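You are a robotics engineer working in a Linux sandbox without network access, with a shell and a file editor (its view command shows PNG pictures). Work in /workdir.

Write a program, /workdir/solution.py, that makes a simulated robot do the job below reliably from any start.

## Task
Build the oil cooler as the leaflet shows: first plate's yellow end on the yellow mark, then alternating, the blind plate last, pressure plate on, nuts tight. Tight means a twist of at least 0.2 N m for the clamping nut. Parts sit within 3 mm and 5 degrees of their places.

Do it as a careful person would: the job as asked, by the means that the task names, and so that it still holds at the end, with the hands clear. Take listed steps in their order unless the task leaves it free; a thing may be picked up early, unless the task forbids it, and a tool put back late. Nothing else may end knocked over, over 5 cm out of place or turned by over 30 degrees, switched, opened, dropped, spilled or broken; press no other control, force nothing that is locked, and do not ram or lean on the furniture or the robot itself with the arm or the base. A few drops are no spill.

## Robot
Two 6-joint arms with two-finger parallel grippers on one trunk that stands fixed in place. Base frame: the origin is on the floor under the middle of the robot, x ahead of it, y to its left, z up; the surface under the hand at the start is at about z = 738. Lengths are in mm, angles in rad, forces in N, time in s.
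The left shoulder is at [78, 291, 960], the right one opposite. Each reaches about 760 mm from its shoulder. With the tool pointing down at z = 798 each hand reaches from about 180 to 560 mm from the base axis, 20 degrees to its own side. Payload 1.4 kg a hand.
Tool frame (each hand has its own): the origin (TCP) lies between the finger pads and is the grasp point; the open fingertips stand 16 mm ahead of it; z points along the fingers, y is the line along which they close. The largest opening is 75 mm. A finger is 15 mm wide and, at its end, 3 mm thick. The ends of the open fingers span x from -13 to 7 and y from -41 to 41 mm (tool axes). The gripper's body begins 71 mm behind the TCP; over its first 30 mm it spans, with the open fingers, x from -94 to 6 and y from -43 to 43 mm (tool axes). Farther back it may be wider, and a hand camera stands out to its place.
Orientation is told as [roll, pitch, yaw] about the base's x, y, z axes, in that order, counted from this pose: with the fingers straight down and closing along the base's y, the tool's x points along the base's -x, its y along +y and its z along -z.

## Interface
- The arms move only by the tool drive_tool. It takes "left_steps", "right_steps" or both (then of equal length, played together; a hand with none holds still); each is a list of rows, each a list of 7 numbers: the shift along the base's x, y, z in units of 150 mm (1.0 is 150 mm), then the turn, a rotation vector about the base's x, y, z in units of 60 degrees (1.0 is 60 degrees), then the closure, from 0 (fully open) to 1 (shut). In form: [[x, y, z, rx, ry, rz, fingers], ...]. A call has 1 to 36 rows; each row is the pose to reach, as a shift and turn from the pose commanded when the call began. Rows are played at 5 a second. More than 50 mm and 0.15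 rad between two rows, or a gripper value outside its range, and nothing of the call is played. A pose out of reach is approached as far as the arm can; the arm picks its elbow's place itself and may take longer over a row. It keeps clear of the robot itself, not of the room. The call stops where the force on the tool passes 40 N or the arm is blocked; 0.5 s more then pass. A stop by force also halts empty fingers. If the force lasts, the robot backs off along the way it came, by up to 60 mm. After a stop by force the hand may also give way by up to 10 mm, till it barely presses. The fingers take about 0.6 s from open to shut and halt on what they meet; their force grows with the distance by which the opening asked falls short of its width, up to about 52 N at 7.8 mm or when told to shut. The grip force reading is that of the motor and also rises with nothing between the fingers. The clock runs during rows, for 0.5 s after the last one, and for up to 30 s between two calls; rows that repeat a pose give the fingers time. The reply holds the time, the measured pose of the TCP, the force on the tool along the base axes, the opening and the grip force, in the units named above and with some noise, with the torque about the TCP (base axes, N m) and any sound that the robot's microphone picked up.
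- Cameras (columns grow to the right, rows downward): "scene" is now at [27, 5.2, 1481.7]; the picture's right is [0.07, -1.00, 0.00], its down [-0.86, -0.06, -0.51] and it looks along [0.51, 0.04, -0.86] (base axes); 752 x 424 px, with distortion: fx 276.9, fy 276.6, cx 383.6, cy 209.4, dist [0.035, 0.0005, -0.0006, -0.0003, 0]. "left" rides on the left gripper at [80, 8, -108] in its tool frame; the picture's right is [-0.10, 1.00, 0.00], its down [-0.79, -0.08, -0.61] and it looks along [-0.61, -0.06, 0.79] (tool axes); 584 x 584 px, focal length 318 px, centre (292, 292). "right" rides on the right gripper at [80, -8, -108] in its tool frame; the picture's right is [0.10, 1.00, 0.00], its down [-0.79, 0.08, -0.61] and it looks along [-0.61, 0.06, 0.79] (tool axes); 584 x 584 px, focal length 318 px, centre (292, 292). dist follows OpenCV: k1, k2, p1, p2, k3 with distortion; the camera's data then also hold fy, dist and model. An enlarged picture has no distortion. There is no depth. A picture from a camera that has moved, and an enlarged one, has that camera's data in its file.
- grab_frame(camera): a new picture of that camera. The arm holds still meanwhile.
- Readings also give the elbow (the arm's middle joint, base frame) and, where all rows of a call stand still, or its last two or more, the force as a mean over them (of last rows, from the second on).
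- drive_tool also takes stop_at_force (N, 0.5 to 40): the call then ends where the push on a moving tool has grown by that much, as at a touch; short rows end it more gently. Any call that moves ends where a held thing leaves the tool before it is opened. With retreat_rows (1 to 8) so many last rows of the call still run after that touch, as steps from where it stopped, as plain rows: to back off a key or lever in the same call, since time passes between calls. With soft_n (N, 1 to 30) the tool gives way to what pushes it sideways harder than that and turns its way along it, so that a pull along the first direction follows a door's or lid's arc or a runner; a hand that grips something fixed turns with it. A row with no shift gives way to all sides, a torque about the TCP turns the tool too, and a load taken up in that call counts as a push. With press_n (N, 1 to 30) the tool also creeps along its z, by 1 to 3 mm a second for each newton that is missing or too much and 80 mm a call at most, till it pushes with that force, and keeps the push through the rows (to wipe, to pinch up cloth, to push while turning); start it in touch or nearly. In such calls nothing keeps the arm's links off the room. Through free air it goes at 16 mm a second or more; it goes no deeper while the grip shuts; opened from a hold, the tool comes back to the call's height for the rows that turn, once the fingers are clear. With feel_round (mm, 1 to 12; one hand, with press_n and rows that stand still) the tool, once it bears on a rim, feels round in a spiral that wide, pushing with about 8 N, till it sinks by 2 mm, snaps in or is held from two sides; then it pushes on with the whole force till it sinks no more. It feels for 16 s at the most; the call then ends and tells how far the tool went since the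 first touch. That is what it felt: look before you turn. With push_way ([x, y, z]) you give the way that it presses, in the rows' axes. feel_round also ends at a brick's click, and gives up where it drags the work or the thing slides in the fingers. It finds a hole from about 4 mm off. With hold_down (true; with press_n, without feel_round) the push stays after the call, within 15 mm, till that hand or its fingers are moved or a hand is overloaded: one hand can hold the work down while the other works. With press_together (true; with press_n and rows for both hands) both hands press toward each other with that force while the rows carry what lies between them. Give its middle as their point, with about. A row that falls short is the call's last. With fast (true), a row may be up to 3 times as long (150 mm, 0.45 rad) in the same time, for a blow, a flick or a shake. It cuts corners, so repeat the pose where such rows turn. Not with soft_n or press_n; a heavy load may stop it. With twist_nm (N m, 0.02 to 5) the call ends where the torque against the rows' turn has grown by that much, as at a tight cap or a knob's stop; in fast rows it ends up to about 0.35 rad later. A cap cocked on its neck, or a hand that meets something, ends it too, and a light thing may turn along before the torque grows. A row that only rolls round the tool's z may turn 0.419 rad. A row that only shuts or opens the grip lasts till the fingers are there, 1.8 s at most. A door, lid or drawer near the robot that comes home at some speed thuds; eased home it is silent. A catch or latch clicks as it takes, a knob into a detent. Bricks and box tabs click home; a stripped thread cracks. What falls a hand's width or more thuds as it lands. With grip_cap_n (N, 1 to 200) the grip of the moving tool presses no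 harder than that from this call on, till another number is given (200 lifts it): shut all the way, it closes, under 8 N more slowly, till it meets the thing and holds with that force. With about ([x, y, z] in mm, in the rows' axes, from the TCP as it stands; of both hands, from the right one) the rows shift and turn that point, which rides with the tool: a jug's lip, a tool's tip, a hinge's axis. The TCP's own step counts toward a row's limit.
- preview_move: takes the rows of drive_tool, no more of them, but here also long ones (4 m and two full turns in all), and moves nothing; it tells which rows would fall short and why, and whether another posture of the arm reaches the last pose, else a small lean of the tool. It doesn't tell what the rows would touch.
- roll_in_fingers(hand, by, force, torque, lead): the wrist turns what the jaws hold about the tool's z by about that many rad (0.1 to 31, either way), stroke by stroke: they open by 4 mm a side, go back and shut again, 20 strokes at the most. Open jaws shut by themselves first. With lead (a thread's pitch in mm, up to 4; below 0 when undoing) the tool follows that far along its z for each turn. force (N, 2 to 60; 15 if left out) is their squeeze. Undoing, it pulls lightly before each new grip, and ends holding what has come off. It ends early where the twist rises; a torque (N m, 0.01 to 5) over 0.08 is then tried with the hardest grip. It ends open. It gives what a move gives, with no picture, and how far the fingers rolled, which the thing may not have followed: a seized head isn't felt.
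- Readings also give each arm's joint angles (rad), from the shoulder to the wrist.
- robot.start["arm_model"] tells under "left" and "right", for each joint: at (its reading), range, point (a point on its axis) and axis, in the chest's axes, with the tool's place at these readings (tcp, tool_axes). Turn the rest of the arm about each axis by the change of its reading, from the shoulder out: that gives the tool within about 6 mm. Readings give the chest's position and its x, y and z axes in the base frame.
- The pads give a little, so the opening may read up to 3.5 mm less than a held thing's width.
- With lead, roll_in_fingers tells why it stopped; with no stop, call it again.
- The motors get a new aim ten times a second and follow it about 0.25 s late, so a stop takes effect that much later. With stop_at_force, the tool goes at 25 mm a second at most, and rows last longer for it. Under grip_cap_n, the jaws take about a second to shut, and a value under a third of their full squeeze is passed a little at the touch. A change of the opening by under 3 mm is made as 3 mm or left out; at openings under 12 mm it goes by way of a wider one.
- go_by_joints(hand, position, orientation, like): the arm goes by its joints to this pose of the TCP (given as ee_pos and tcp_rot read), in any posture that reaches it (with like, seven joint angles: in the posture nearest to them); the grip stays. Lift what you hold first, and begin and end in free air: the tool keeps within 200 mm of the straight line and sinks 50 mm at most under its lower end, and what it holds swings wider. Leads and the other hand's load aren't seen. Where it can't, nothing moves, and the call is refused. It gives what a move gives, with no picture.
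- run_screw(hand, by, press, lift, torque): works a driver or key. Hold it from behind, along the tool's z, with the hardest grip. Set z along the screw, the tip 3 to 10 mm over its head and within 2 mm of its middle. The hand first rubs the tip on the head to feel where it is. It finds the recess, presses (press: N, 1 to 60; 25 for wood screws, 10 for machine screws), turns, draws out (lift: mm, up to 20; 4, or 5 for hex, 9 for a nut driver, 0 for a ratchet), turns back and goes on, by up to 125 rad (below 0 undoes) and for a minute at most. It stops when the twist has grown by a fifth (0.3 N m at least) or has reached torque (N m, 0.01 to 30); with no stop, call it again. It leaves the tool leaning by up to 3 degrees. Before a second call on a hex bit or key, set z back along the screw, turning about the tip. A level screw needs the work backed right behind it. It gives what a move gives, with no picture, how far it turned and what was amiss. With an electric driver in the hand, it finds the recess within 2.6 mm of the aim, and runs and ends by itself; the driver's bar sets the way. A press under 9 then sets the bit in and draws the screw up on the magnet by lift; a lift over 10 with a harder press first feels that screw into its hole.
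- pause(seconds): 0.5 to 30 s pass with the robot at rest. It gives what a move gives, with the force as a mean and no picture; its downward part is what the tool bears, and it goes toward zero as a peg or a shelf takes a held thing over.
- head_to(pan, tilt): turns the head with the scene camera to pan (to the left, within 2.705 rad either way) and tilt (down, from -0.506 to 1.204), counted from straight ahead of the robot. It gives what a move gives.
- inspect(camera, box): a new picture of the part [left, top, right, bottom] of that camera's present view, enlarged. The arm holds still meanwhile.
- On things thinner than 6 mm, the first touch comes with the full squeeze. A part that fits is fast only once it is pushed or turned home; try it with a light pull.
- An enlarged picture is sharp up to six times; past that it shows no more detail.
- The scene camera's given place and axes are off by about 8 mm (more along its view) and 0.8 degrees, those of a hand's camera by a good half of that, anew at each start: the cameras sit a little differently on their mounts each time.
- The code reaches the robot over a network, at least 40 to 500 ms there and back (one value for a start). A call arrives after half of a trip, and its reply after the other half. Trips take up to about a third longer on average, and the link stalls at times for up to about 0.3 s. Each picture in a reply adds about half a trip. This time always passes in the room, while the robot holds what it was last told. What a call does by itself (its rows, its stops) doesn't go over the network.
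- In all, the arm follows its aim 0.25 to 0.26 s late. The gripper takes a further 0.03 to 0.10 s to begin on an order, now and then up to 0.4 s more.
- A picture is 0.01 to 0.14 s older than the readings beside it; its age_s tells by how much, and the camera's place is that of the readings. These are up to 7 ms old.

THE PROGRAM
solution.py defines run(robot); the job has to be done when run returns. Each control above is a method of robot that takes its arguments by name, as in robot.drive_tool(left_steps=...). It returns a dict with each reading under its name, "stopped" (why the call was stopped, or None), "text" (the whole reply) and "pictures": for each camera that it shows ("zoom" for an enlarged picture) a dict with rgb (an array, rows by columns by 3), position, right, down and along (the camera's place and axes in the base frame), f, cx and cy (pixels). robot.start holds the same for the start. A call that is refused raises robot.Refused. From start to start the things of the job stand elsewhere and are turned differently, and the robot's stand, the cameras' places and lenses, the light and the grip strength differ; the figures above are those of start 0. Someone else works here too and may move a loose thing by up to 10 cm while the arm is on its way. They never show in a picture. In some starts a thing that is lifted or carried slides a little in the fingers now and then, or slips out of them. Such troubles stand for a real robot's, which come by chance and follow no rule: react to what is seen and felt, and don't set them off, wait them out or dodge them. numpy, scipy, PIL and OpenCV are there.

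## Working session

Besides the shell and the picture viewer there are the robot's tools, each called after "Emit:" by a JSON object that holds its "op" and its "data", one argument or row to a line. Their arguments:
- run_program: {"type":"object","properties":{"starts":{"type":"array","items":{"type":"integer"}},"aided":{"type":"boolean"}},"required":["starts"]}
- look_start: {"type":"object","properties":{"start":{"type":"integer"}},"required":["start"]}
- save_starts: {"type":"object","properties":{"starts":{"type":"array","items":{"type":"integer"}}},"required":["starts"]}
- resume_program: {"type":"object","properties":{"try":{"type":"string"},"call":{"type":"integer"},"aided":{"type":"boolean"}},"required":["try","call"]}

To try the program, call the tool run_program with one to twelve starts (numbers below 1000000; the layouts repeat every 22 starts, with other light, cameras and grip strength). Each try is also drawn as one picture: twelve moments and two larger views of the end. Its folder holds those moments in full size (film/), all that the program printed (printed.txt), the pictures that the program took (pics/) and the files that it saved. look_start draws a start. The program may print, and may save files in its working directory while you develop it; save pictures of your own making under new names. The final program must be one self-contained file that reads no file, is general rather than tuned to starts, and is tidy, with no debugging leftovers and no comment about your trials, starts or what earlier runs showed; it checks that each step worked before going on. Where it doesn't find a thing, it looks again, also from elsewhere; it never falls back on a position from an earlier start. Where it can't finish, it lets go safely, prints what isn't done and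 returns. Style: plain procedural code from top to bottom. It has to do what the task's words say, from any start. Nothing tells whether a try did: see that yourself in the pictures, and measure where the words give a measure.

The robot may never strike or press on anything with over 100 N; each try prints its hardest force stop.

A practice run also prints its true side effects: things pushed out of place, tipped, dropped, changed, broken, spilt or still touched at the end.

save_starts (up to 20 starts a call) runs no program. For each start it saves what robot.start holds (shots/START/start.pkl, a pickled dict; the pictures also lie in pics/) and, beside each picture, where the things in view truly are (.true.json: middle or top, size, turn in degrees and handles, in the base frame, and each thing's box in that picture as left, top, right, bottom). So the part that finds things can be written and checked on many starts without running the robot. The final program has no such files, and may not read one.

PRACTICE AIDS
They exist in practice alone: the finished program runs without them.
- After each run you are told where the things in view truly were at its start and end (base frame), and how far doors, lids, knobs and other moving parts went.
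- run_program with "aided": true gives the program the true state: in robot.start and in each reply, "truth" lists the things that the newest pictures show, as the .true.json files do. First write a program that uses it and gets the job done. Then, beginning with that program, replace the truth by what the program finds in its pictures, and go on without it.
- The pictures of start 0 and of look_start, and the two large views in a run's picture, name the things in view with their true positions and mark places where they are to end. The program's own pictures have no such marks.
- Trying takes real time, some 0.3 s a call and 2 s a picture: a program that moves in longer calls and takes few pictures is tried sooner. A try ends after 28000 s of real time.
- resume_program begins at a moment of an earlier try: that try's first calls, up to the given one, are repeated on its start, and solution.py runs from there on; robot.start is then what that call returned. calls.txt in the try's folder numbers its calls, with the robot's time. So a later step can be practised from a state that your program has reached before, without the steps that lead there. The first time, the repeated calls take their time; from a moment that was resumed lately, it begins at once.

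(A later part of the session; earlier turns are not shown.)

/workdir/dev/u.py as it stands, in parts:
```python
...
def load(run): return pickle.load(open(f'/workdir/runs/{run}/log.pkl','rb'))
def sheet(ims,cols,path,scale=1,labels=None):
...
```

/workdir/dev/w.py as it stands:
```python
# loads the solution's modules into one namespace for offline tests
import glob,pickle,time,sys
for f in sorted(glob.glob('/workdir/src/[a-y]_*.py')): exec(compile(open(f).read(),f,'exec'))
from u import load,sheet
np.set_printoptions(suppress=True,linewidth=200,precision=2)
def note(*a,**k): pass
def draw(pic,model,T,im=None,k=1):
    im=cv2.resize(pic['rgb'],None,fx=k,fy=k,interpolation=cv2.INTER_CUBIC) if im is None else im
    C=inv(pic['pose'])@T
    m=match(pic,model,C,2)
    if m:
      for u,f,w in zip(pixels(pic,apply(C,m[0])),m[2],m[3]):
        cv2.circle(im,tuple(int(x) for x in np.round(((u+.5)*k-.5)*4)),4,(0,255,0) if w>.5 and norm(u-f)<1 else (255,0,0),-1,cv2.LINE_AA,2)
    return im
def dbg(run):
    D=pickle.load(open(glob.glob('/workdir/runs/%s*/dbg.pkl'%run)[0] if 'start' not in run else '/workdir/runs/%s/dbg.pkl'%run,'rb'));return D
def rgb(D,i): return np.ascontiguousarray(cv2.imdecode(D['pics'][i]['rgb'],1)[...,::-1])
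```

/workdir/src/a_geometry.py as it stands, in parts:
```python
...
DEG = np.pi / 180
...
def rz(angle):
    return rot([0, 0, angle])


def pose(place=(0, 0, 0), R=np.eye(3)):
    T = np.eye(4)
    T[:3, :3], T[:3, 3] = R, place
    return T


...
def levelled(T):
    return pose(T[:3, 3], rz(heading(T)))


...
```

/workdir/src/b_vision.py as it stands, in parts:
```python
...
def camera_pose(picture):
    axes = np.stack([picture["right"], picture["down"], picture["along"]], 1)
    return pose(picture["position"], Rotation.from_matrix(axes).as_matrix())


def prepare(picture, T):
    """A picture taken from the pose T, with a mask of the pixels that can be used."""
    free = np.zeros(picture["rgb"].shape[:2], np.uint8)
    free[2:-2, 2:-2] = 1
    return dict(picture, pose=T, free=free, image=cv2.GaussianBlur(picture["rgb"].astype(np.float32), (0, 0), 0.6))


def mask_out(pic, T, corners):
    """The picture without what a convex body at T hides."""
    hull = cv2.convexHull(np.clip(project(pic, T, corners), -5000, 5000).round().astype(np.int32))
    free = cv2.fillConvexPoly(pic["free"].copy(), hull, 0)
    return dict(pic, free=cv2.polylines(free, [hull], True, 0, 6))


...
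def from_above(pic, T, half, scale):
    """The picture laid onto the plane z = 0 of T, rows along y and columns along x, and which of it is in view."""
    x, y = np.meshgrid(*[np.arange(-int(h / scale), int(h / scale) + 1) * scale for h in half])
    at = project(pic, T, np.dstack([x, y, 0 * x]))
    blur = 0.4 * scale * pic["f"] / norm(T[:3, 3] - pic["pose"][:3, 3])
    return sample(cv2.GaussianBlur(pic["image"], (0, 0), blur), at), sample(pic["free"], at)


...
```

View /workdir/dev/a.png

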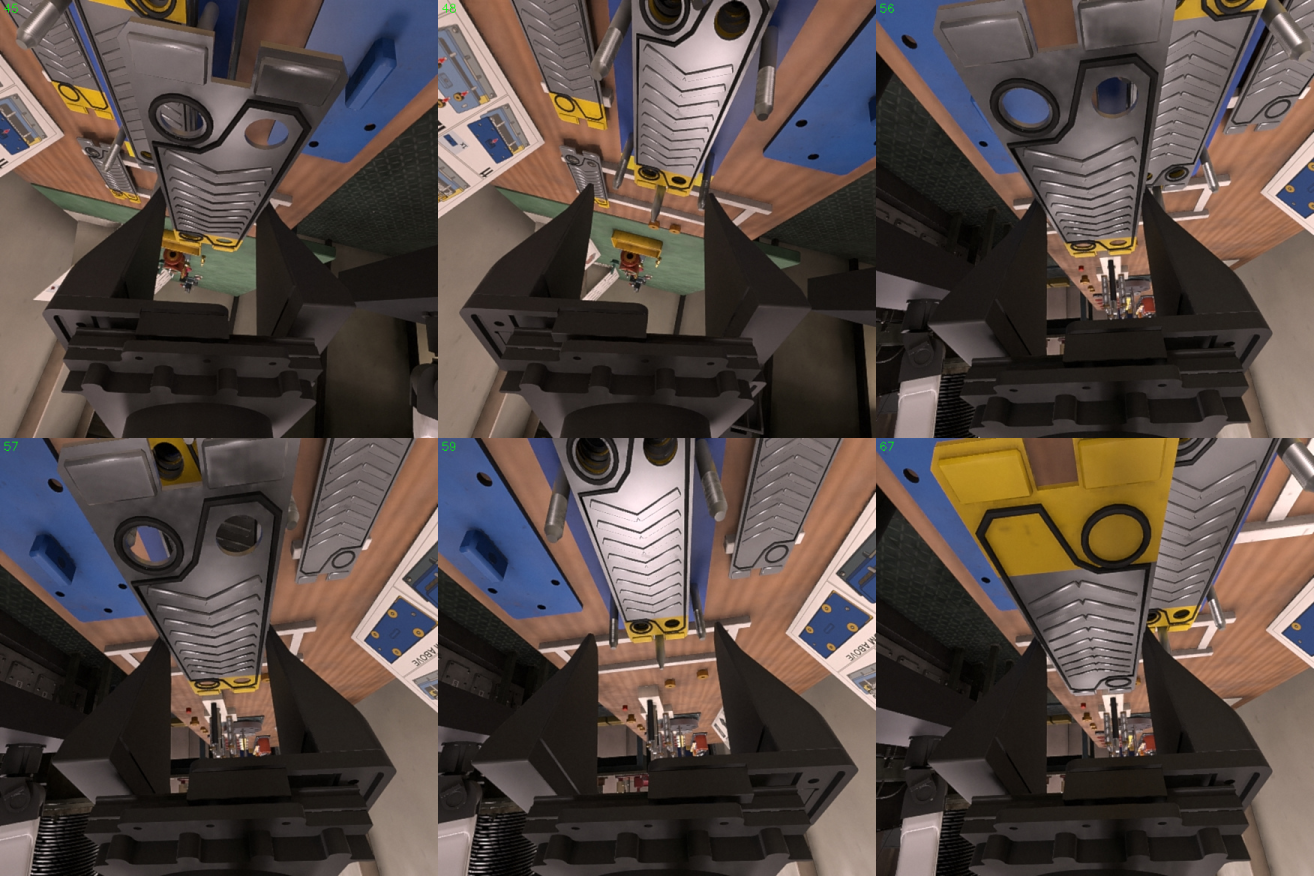

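```bash
cd /workdir/dev && cat u.py t9.py t10.py; tail -30 t16.py; cat e1.py; ls ../shots | head -30; cat ../runs/014_start0/printed.txt | head
```

```text
import pickle,cv2,numpy as np
def load(run): return pickle.load(open(f'/workdir/runs/{run}/log.pkl','rb'))
def sheet(ims,cols,path,scale=1,labels=None):
    h=max(i.shape[0] for i in ims);w=max(i.shape[1] for i in ims)
    rows=(len(ims)+cols-1)//cols
    g=np.zeros((rows*h,cols*w,3),np.uint8)
    for k,i in enumerate(ims):
        i=np.ascontiguousarray(i).copy()
        if i.ndim==2:i=np.dstack([i]*3)
        if labels is not None: cv2.putText(i,str(labels[k]),(4,16),0,0.5/min(1,scale*1.3),(0,255,0),1)
        g[k//cols*h:k//cols*h+i.shape[0],k%cols*w:k%cols*w+i.shape[1]]=i
    if scale!=1:g=cv2.resize(g,None,fx=scale,fy=scale,interpolation=cv2.INTER_AREA if scale<1 else cv2.INTER_CUBIC)
    cv2.imwrite(path,g[:,:,::-1])
from k import *
def camT(p): return pose(p['position'],Rotation.from_matrix(np.stack([p['right'],p['down'],p['along']],1)).as_matrix())
def px(p,P): return P[...,:2]/P[...,2:]*p['f']+[p['cx']-.5,p['cy']-.5]
def tf(T,X): return np.asarray(X,float)@T[:3,:3].T+T[:3,3]
def orthoview(p,Tco,xr,yr,s,z=0,grid=10,gamma=1):
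    xs=np.arange(xr[0]*s,xr[1]*s+1)/s;ys=np.arange(yr[1]*s,yr[0]*s-1,-1)/s
    X,Y=np.meshgrid(xs,ys);U=px(p,tf(Tco,np.dstack([X,Y,X*0+z]))).astype(np.float32)
    im=cv2.remap(p['rgb'],U[...,0],U[...,1],cv2.INTER_CUBIC)
    im=(255*(im/255)**gamma).astype(np.uint8)
    if grid:
        for x in range(int(np.ceil(xr[0]/grid))*grid,xr[1]+1,grid):
            for y in range(int(np.ceil(yr[0]/grid))*grid,yr[1]+1,grid):
                cv2.drawMarker(im,(int((x-xr[0])*s),int((yr[1]-y)*s)),(255,0,0),cv2.MARKER_CROSS,4)
                if x==int(np.ceil(xr[0]/grid))*grid: cv2.putText(im,str(y),(2,int((yr[1]-y)*s)+4),0,.35,(0,255,0))
            cv2.putText(im,str(x),(int((x-xr[0])*s)-8,10),0,.35,(0,255,0))
    return im
from w import *
ims=[];lab=[];out={}
for s in (0,1,2,4,5,7,11,13,14,15,16,19):
    L=load('008_start%d'%s);t0=time.time()
    P=[prepare(e['p'],camera_pose(e['p'])) for e in L]
    turns=np.r_[-15:16:3,165:196:3]*DEG
    g=search(P[1],base_shape(),pose([500,0,790],rz(np.pi/2)),(300,120),turns,3,2.5)
    r=[fit(P[1],base_shape(),x,(20,20,20,.02,.02,.1)) for x in g]
    G=max(r,key=lambda a:a[1])[0]
    res=[fit(P[2],base_shape(),along_sight(P[2],levelled(G),h),(20,20,20,.03,.03,.1)) for h in (0,-15,15)]
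    W,q=max(res,key=lambda a:a[1])
    bl=[t for t in L[0]['truth'] if t['name']=='blind plate'][0]
    print(s,[round(a[1],2) for a in r],[round(a[1],2) for a in res],W[:3,3],bl['centre'][2]+37,gap(levelled(W),W)[3:]/DEG,round(time.time()-t0,1))
    out[s]=W
    fix=levelled(W)@inv(W)
    for t in L[0]['truth']:
        if t['name']=='clamping nut':
            c=np.array(t['centre']);p=P[3] if c[1]>W[1,3] else P[5]
            top,_=from_above(p,pose(c+[0,0,8]),(40,40),.5);ims.append(top.astype(np.uint8));lab.append(s)
    for hand,i in (('left',6),('right',9)):
        e=L[i];tool=pose(e['r'][hand+'_ee_pos'],Rotation.from_euler('xyz',e['r'][hand+'_tcp_rot']).as_matrix()@DOWN)
        o=[]
        for j in (0,1,2):
            e=L[i+j];tool=pose(e['r'][hand+'_ee_pos'],Rotation.from_euler('xyz',e['r'][hand+'_tcp_rot']).as_matrix()@DOWN)
            T,q=fit(P[i+j],finger_shape(e['r'][hand+'_gripper_width']),tool,(6,6,6,.008,.008,.008),(40,30,20,12,8,5,3,3) if j<2 else (20,12,8,5,3,2,2))
            o+=[*gap(tool,T)[:3],q]
        print('    ',hand,np.array(o))
pickle.dump(out,open('t9.pkl','wb'))
sheet(ims,8,'a.png',1,lab)
from w import *
def rp(r,h): return pose(r[h+'_ee_pos'],Rotation.from_euler('xyz',r[h+'_tcp_rot']).as_matrix()@DOWN)
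Ms=pickle.load(open('t7.pkl','rb'))
G=[]
for run in ['008_start%d'%s for s in (0,1,2,5,7,11,15,16,19)]+['007_start1','007_start9']+list(Ms):
    L=load(run)
    for hand in SIDE:
        E=[e for e in L if e['cam']==hand and e['tag'] in('tips','hand')]
        if run in Ms: E=E[:2]
        if not E: continue
        P=[(prepare(e['p'],Ms[run] if run in Ms else inv(rp(e['r'],hand))@camera_pose(e['p'])),e['r'][hand+'_gripper_width']) for e in E]
        for p,w in P: p['rgb']=None
        G.append([run,P,None])
zb=[-30,-22,-14,-6,0,6,10];zf=[10,4,-6,-12,-18,-30,-42]
def fs(w,x):
    t=x[14]
    rim=[(a,0,z) for a,z in zip(x[:7],zb)]+[(x[15],0,t),(6,0,t),(6,x[16],t)]+[(6,a,z) for a,z in zip(x[7:14],zf)]
    if w<20: rim=rim[8:]
    out=[]
    for s in (1,-1):
        pts=np.array([(a,s*(w/2+b),z) for a,b,z in rim][::-s])
        for a,b in zip(pts[:-1],pts[1:]): out+=[[*(a+(b-a)*(i+.5)/3),*unit(b-a),DARK,0] for i in range(3)]
    return shape([out])
x=np.array([-36,-31,-26,-20.5,-16,-11,-6.5,2.1,3.1,4.7,5.7,7.5,12,16.7,12.3,-4,1.7])
for g in G:
    p,w=g[1][min(2,len(g[1])-1)] if g[0] not in Ms else g[1][1]
    g[2]=pose() if g[0] in Ms else fit(p,fs(w,x),pose(),(6,6,6,.008,.008,.008),(40,30,20,12,8,5,3,3)[2*(p['f']<500):])[0]
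for it,reach in enumerate((8,5,4,3,3,3)):
    n=17+6*len(G);H=np.zeros((n,n));b=np.zeros(n);rs=[]
    for k,g in enumerate(G):
        sl=np.r_[np.arange(17),17+6*k+np.arange(6)]
        for p,w in g[1]:
            C=inv(p['pose']);m=fs(w,x);seen=sample(p['free'],pixels(p,apply(C@g[2],m['edges'][:,:3]))[None])[0]>0
            X,N,U,W=match(p,m,C@g[2],reach)
            f=lambda d:np.sum((U-pixels(p,apply(C@nudge(g[2],d[17:]),fs(w,x+d[:17])['edges'][seen,:3] if d[:17].any() else X)))*N,1)
            r=f(np.zeros(23));J=np.array([(f(d*1e-4)-r)/1e-4 for d in np.eye(23)]).T
            ww=W/(1+(r/(.35*reach))**2)**2;rs+=list(np.abs(r))
            H[np.ix_(sl,sl)]+=J.T@(J*ww[:,None]);b[sl]-=J.T@(ww*r)
        pr=1/np.square((.3,.3,.3,.002,.002,.002) if g[0] in Ms else (4,4,6,.008,.008,.008))
        H[sl[17:],sl[17:]]+=pr;b[sl[17:]]+=pr*gap(g[2],pose())
    H[range(17),range(17)]+=.2
    d=np.linalg.solve(H,b);x+=d[:17]
    for k,g in enumerate(G): g[2]=nudge(g[2],d[17+6*k:23+6*k])
    print(np.median(rs),x)
for g in G:
    o=[]
    for p,w in g[1][:3]:
        T,q=fit(p,fs(w,x),g[2],(6,6,6,.008,.008,.008),(5,3,3,2));o+=[*gap(g[2],T)[:3],q]
    print(g[0],gap(pose(),g[2])*[1,1,1,57,57,57],np.array(o))
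from w import *
ims=[]
for run,i in (('012',5),('012',6),('013',0),('013',11)):
    D=dbg(run);arms.update(D['arms']);world.update(D['world']);a=arms['left']
    p=dict(D['pics'][i],rgb=rgb(D,i));a['read']=camera_pose(p)@inv(a['given mount']);tool=tool_pose('left')
    pic=mask_gripper(prepare(p,tool@a['mount']),tool,p['opening']['left'])
    B,q=fit(pic,base_shape(),world['base'],(9,9,9,.03,.03,.03))
    N,q2=fit(pic,SHAPES['nut'],B@pose([52,37,66]),(.1,.1,9,.001,.001,.001))
    F,q3=fit(prepare(p,tool@a['mount']),finger_shape(p['opening']['left']),tool,(6,6,6,.003,.003,.003))
    print(gap(world['base'],B),q,gap(B,N),q2,[t['centre'] for t in p['truth'] if 'nut' in t['name'] and t['centre'][2]>800],gap(tool,F),q3)
    top,_=from_above(pic,N,(20,20),.1);top=top.astype(np.uint8).copy()
    for r in (4.3,12.7): cv2.circle(top,(200,200),int(r*10),(0,255,0))
    ims.append(top)
sheet(ims,4,'a.png')
def run(robot):
    begin(robot); find_base(); calibrate()
    parts = {k: survey(k) for k in LYING}
    for k in parts:
        for p in parts[k]: note(k, p["pose"], p["blind"])
    keep_readings(robot.pause(seconds=.5)); checkpoint("cal", parts=parts)
    rng = np.random.default_rng(0)
    for hand, s in SIDE.items():
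        T0 = within_reach(hand, pose(world["base"][:3, 3] + [-20, 20 * s, 120], facing(-s * np.pi / 2, -28 * DEG)))
        travel(hand, T0, T0[2, 3])
        for i in range(8):
            T = within_reach(hand, pose(rng.uniform(-25, 25, 3)) @ T0); o = []
            for j in range(6):
                move(hand, T, 15.); o.append(miss(hand, T))
            note(hand, inverse(hand, T)[1], *np.array(o).T)
        park(hand)
0
1
10
11
12
13
14
15
16
17
18
19
2
3
4
5
6
7
8
9
Traceback (most recent call last):
  File "solution.py", line 1003, in run
    try: _run(Spy(robot))
         ~~~~^^^^^^^^^^^^
  File "solution.py", line 964, in run
    seat = stack_part(hand, kind, seats, 4 * k)
  File "solution.py", line 920, in stack_part
    base = look_at_base(hand, pic, stack, kind)
  File "solution.py", line 850, in look_at_base
    raise Trouble("the base is not seen from the hand")
```

```bash
cd /workdir/dev && cat > t17.py <<'E'
from w import *
Ws=pickle.load(open('t9.pkl','rb'));ims=[];lab=[]
for s in (0,1,2,4,5,7,11,13,14,15,16,19):
    L=load('008_start%d'%s)
    W=Ws[s];fix=levelled(W)@inv(W)
    P=[prepare(e['p'],fix@camera_pose(e['p'])) for e in L[:6]]
    if s==0: print([(e['cam'],e['tag'],e['p']['f']) for e in L]); print(L[0]['truth'])
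    T=pose([530,W[1,3]-30,W[2,3]-52+16],rz(-np.pi/2))
    tot=0;wt=0
    for p,k in zip(P[1:6],(1e-3,1e-6,1,1,1)):
        top,free=from_above(p,T,(750,300),2.0);tot=tot+top*free[...,None]*k;wt=wt+free[...,None]*k
    ims.append((tot/(wt+1e-9)).astype(np.uint8)[::-1]);lab.append(s)
sheet(ims,2,'a.png',1,lab)
E
python t17.py
```

```text
[('scene', '', 276.9), ('scene', 'all', 466.7), ('scene', 'base', 1532.4), ('scene', 'tile', 917.5), ('scene', 'tile', 918.1), ('scene', 'tile', 918.7), ('left', 'tips', 774.4), ('left', 'tips', 774.4), ('left', 'hand', 318.3), ('right', 'tips', 774.4), ('right', 'tips', 774.4), ('right', 'hand', 318.3)]
[{'name': 'channel plate', 'centre': [369.0, 332.0, 753.0], 'size': [190.0, 58.0, 4.0], 'yaw': -91.0, 'tilt': 0, 'foot_top_z': [751.0, 755.0]}, {'name': 'channel plate', 'centre': [457.0, 331.0, 753.0], 'size': [190.0, 58.0, 4.0], 'yaw': -91.0, 'tilt': 0, 'foot_top_z': [751.0, 755.0]}, {'name': 'channel plate', 'centre': [545.0, 330.0, 753.0], 'size': [190.0, 58.0, 4.0], 'yaw': -91.0, 'tilt': 0, 'foot_top_z': [751.0, 755.0]}, {'name': 'channel plate', 'centre': [633.0, 328.0, 753.0], 'size': [190.0, 58.0, 4.0], 'yaw': -91.0, 'tilt': 0, 'foot_top_z': [751.0, 755.0]}, {'name': 'channel plate', 'centre': [344.0, -184.0, 753.0], 'size': [190.0, 58.0, 4.0], 'yaw': -87.0, 'tilt': 0, 'foot_top_z': [751.0, 755.0]}, {'name': 'channel plate', 'centre': [432.0, -180.0, 753.0], 'size': [190.0, 58.0, 4.0], 'yaw': -87.0, 'tilt': 0, 'foot_top_z': [751.0, 755.0]}, {'name': 'channel plate', 'centre': [519.0, -176.0, 753.0], 'size': [190.0, 58.0, 4.0], 'yaw': -87.0, 'tilt': 0, 'foot_top_z': [751.0, 755.0]}, {'name': 'channel plate', 'centre': [607.0, -172.0, 753.0], 'size': [190.0, 58.0, 4.0], 'yaw': -87.0, 'tilt': 0, 'foot_top_z': [751.0, 755.0]}, {'name':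 'blind plate', 'centre': [615.0, 84.0, 753.0], 'size': [190.0, 58.0, 4.0], 'yaw': -89.0, 'tilt': 0, 'foot_top_z': [751.0, 755.0]}, {'name': 'pressure plate', 'centre': [360.0, 57.0, 754.0], 'size': [214.0, 96.0, 34.0], 'yaw': -89.0, 'tilt': 0, 'foot_top_z': [737.0, 771.0]}, {'name': 'clamping nut', 'centre': [455.0, 468.0, 745.0], 'size': [26.0, 26.0, 16.0], 'yaw': -85.0, 'tilt': 0, 'foot_top_z': [737.0, 753.0]}, {'name': 'clamping nut', 'centre': [505.0, 474.0, 745.0], 'size': [26.0, 26.0, 16.0], 'yaw': -92.0, 'tilt': 0, 'foot_top_z': [737.0, 753.0]}, {'name': 'clamping nut', 'centre': [509.0, -356.0, 745.0], 'size': [26.0, 26.0, 16.0], 'yaw': -89.0, 'tilt': 0, 'foot_top_z': [737.0, 753.0]}, {'name': 'clamping nut', 'centre': [584.0, -313.0, 745.0], 'size': [26.0, 26.0, 16.0], 'yaw': -110.0, 'tilt': 0, 'foot_top_z': [737.0, 753.0]}, {'name': 'distance tube', 'centre': [452.0, -403.0, 820.0], 'size': [16.0, 16.0, 100.0], 'yaw': -90.0, 'tilt': 0, 'foot_top_z': [769.0, 870.0]}, {'name': 'drive shaft', 'centre': [453.0, -461.0, 824.0], 'size': [24.0, 24.0, 161.0], 'yaw': -90.0, 'tilt': 0, 'foot_top_z': [743.0, 904.0]}]
```

View /workdir/dev/a.png

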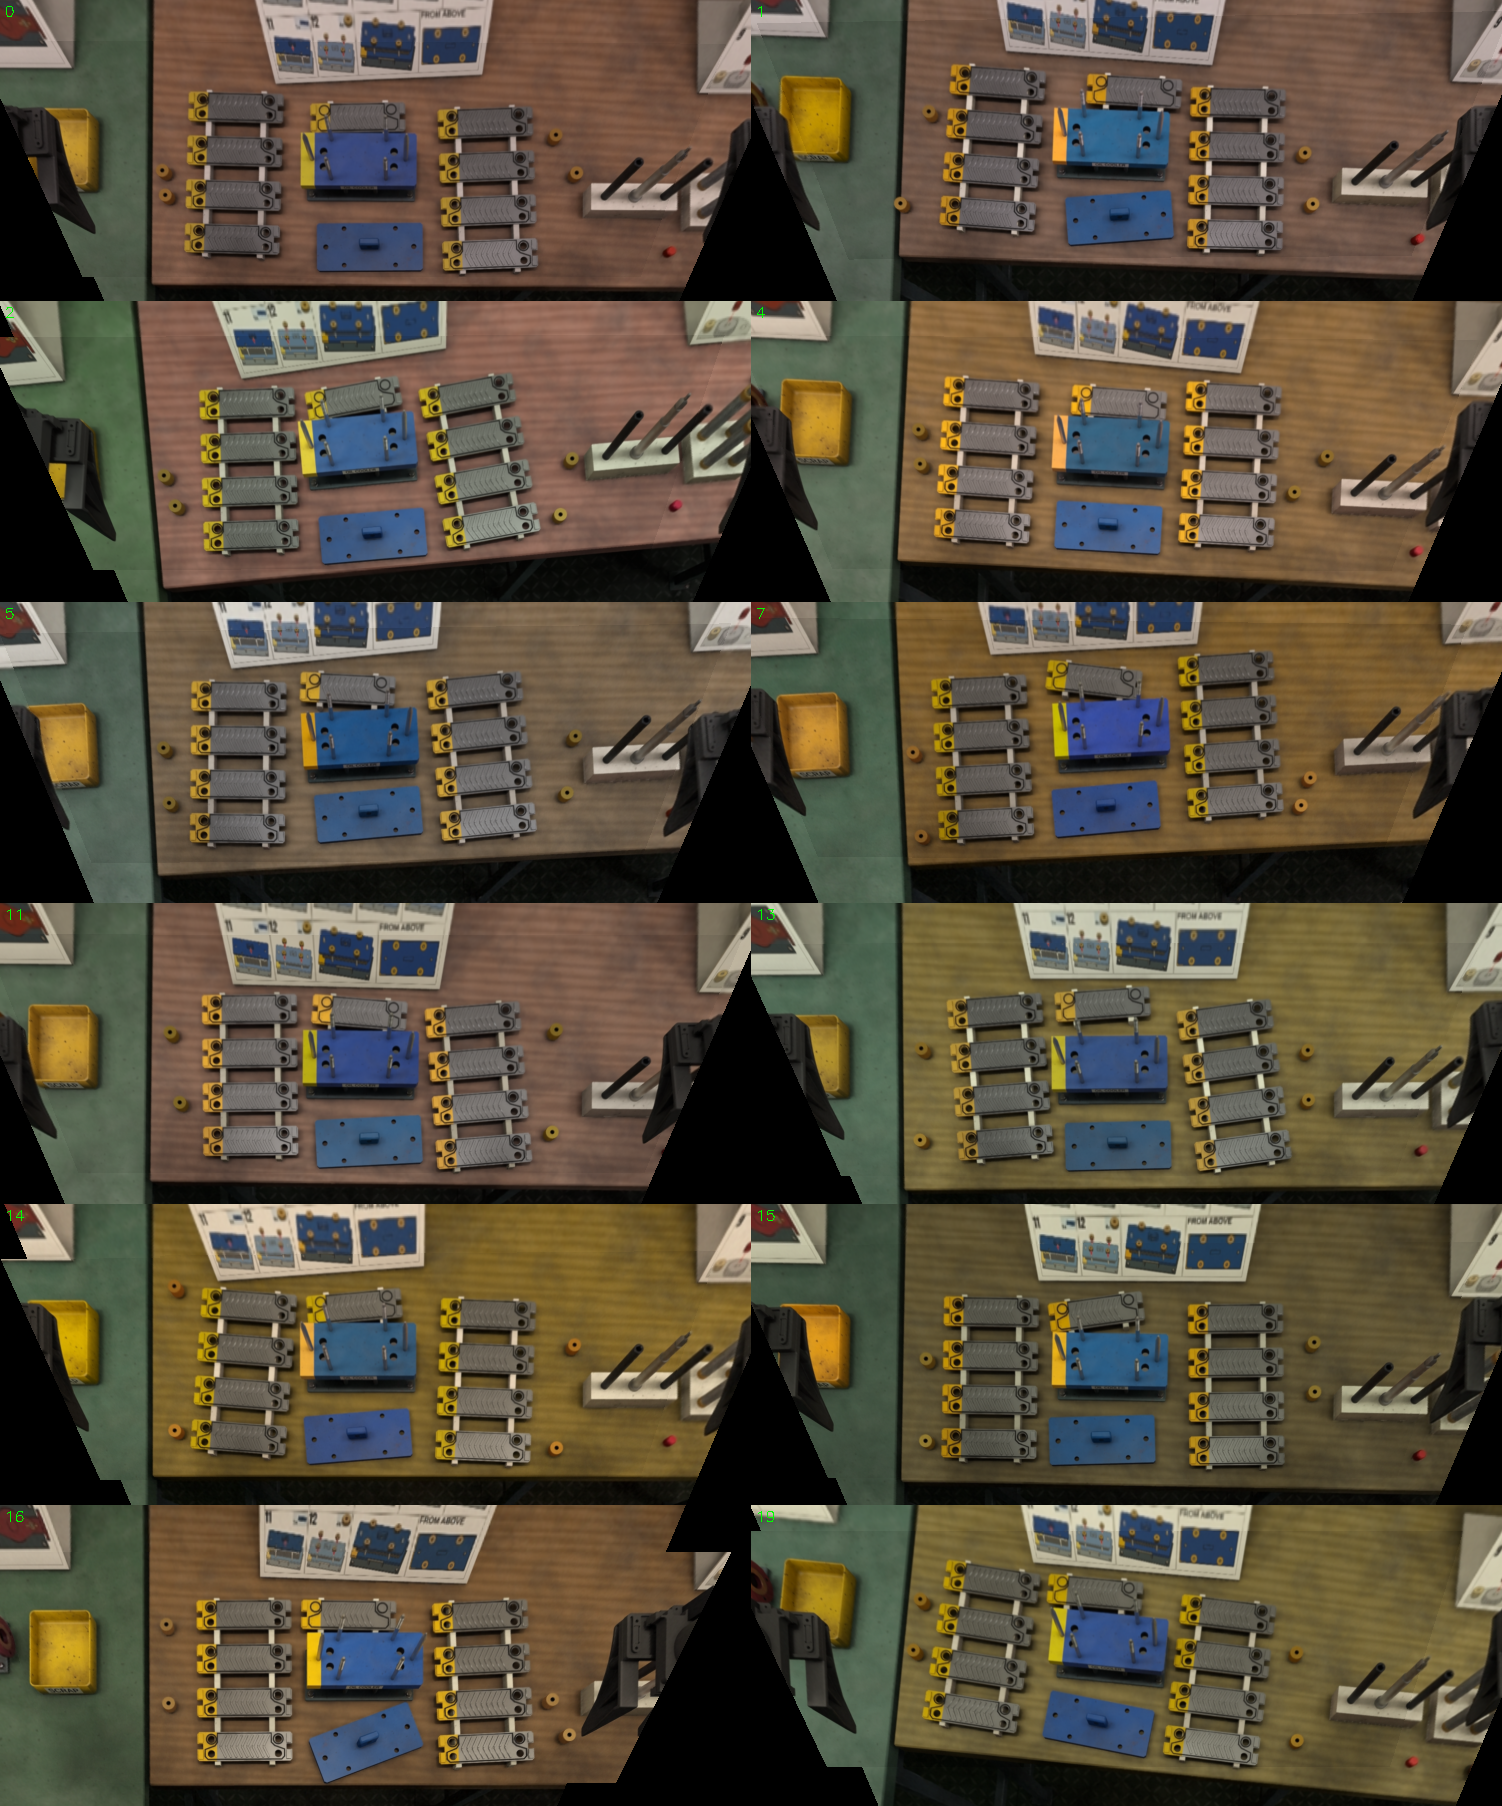

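```bash
cd /workdir/dev && cat t14.py | head -40; cat > t18.py <<'E'
from w import *
Ws=pickle.load(open('t9.pkl','rb'));ims=[];lab=[]
def disc(mm): return cv2.getStructuringElement(cv2.MORPH_ELLIPSE,(mm+1,mm+1))
for s in (0,1,2,4,5,7,11,13,14,15,16,19):
    L=load('008_start%d'%s)
    W=Ws[s];fix=levelled(W)@inv(W)
    P=[prepare(e['p'],fix@camera_pose(e['p'])) for e in L[:6]]
    T=pose([500,W[1,3],W[2,3]-52+30])
    greens=[]
    for p in P[3:6]:
        for t in L[0]['truth']:
            if 'plate' in t['name']: p=mask_out(p,pose(t['centre'],rz(t['yaw']*DEG)),list(itertools.product((-105,105),(-38,38),(0,))))
        p=mask_out(p,levelled(W),list(itertools.product((-115,115),(-55,55),(-50,0))))
        top,free=from_above(p,T,(320,760),2.0);greens.append(top[...,1]*free)
    g=np.max(greens,0);m=np.median(g[g>0])
    b=(g>1.4*m).astype(np.uint8)
    b=cv2.morphologyEx(cv2.morphologyEx(b,cv2.MORPH_CLOSE,disc(14)),cv2.MORPH_OPEN,disc(18))
    im=np.dstack([g,g,g]).astype(np.uint8);im[...,0]=np.where(cv2.dilate(b,disc(6)),255,g);im[...,2]=np.where(cv2.erode(b,disc(10)),0,g)
    ims.append(np.rot90(im)[:,::-1]);lab.append(s)
sheet(ims,3,'a.png',.66,lab)
E
python t18.py
```

```text
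from w import *
Ws=pickle.load(open('t9.pkl','rb'));ims=[]
for s in Ws:
    W=Ws[s];L=load('008_start%d'%s)
    fix=levelled(W)@inv(W);B=levelled(W);table=B[2,3]-52
    e=L[1];p=prepare(e['p'],fix@camera_pose(e['p']))
    top,_=from_above(p,pose([520,-60,table+16]),(300,700),2.4)
    ims.append(top.transpose(1,0,2)[::-1,::-1].astype(np.uint8))
sheet(ims,3,'a.png',1,list(Ws))
```

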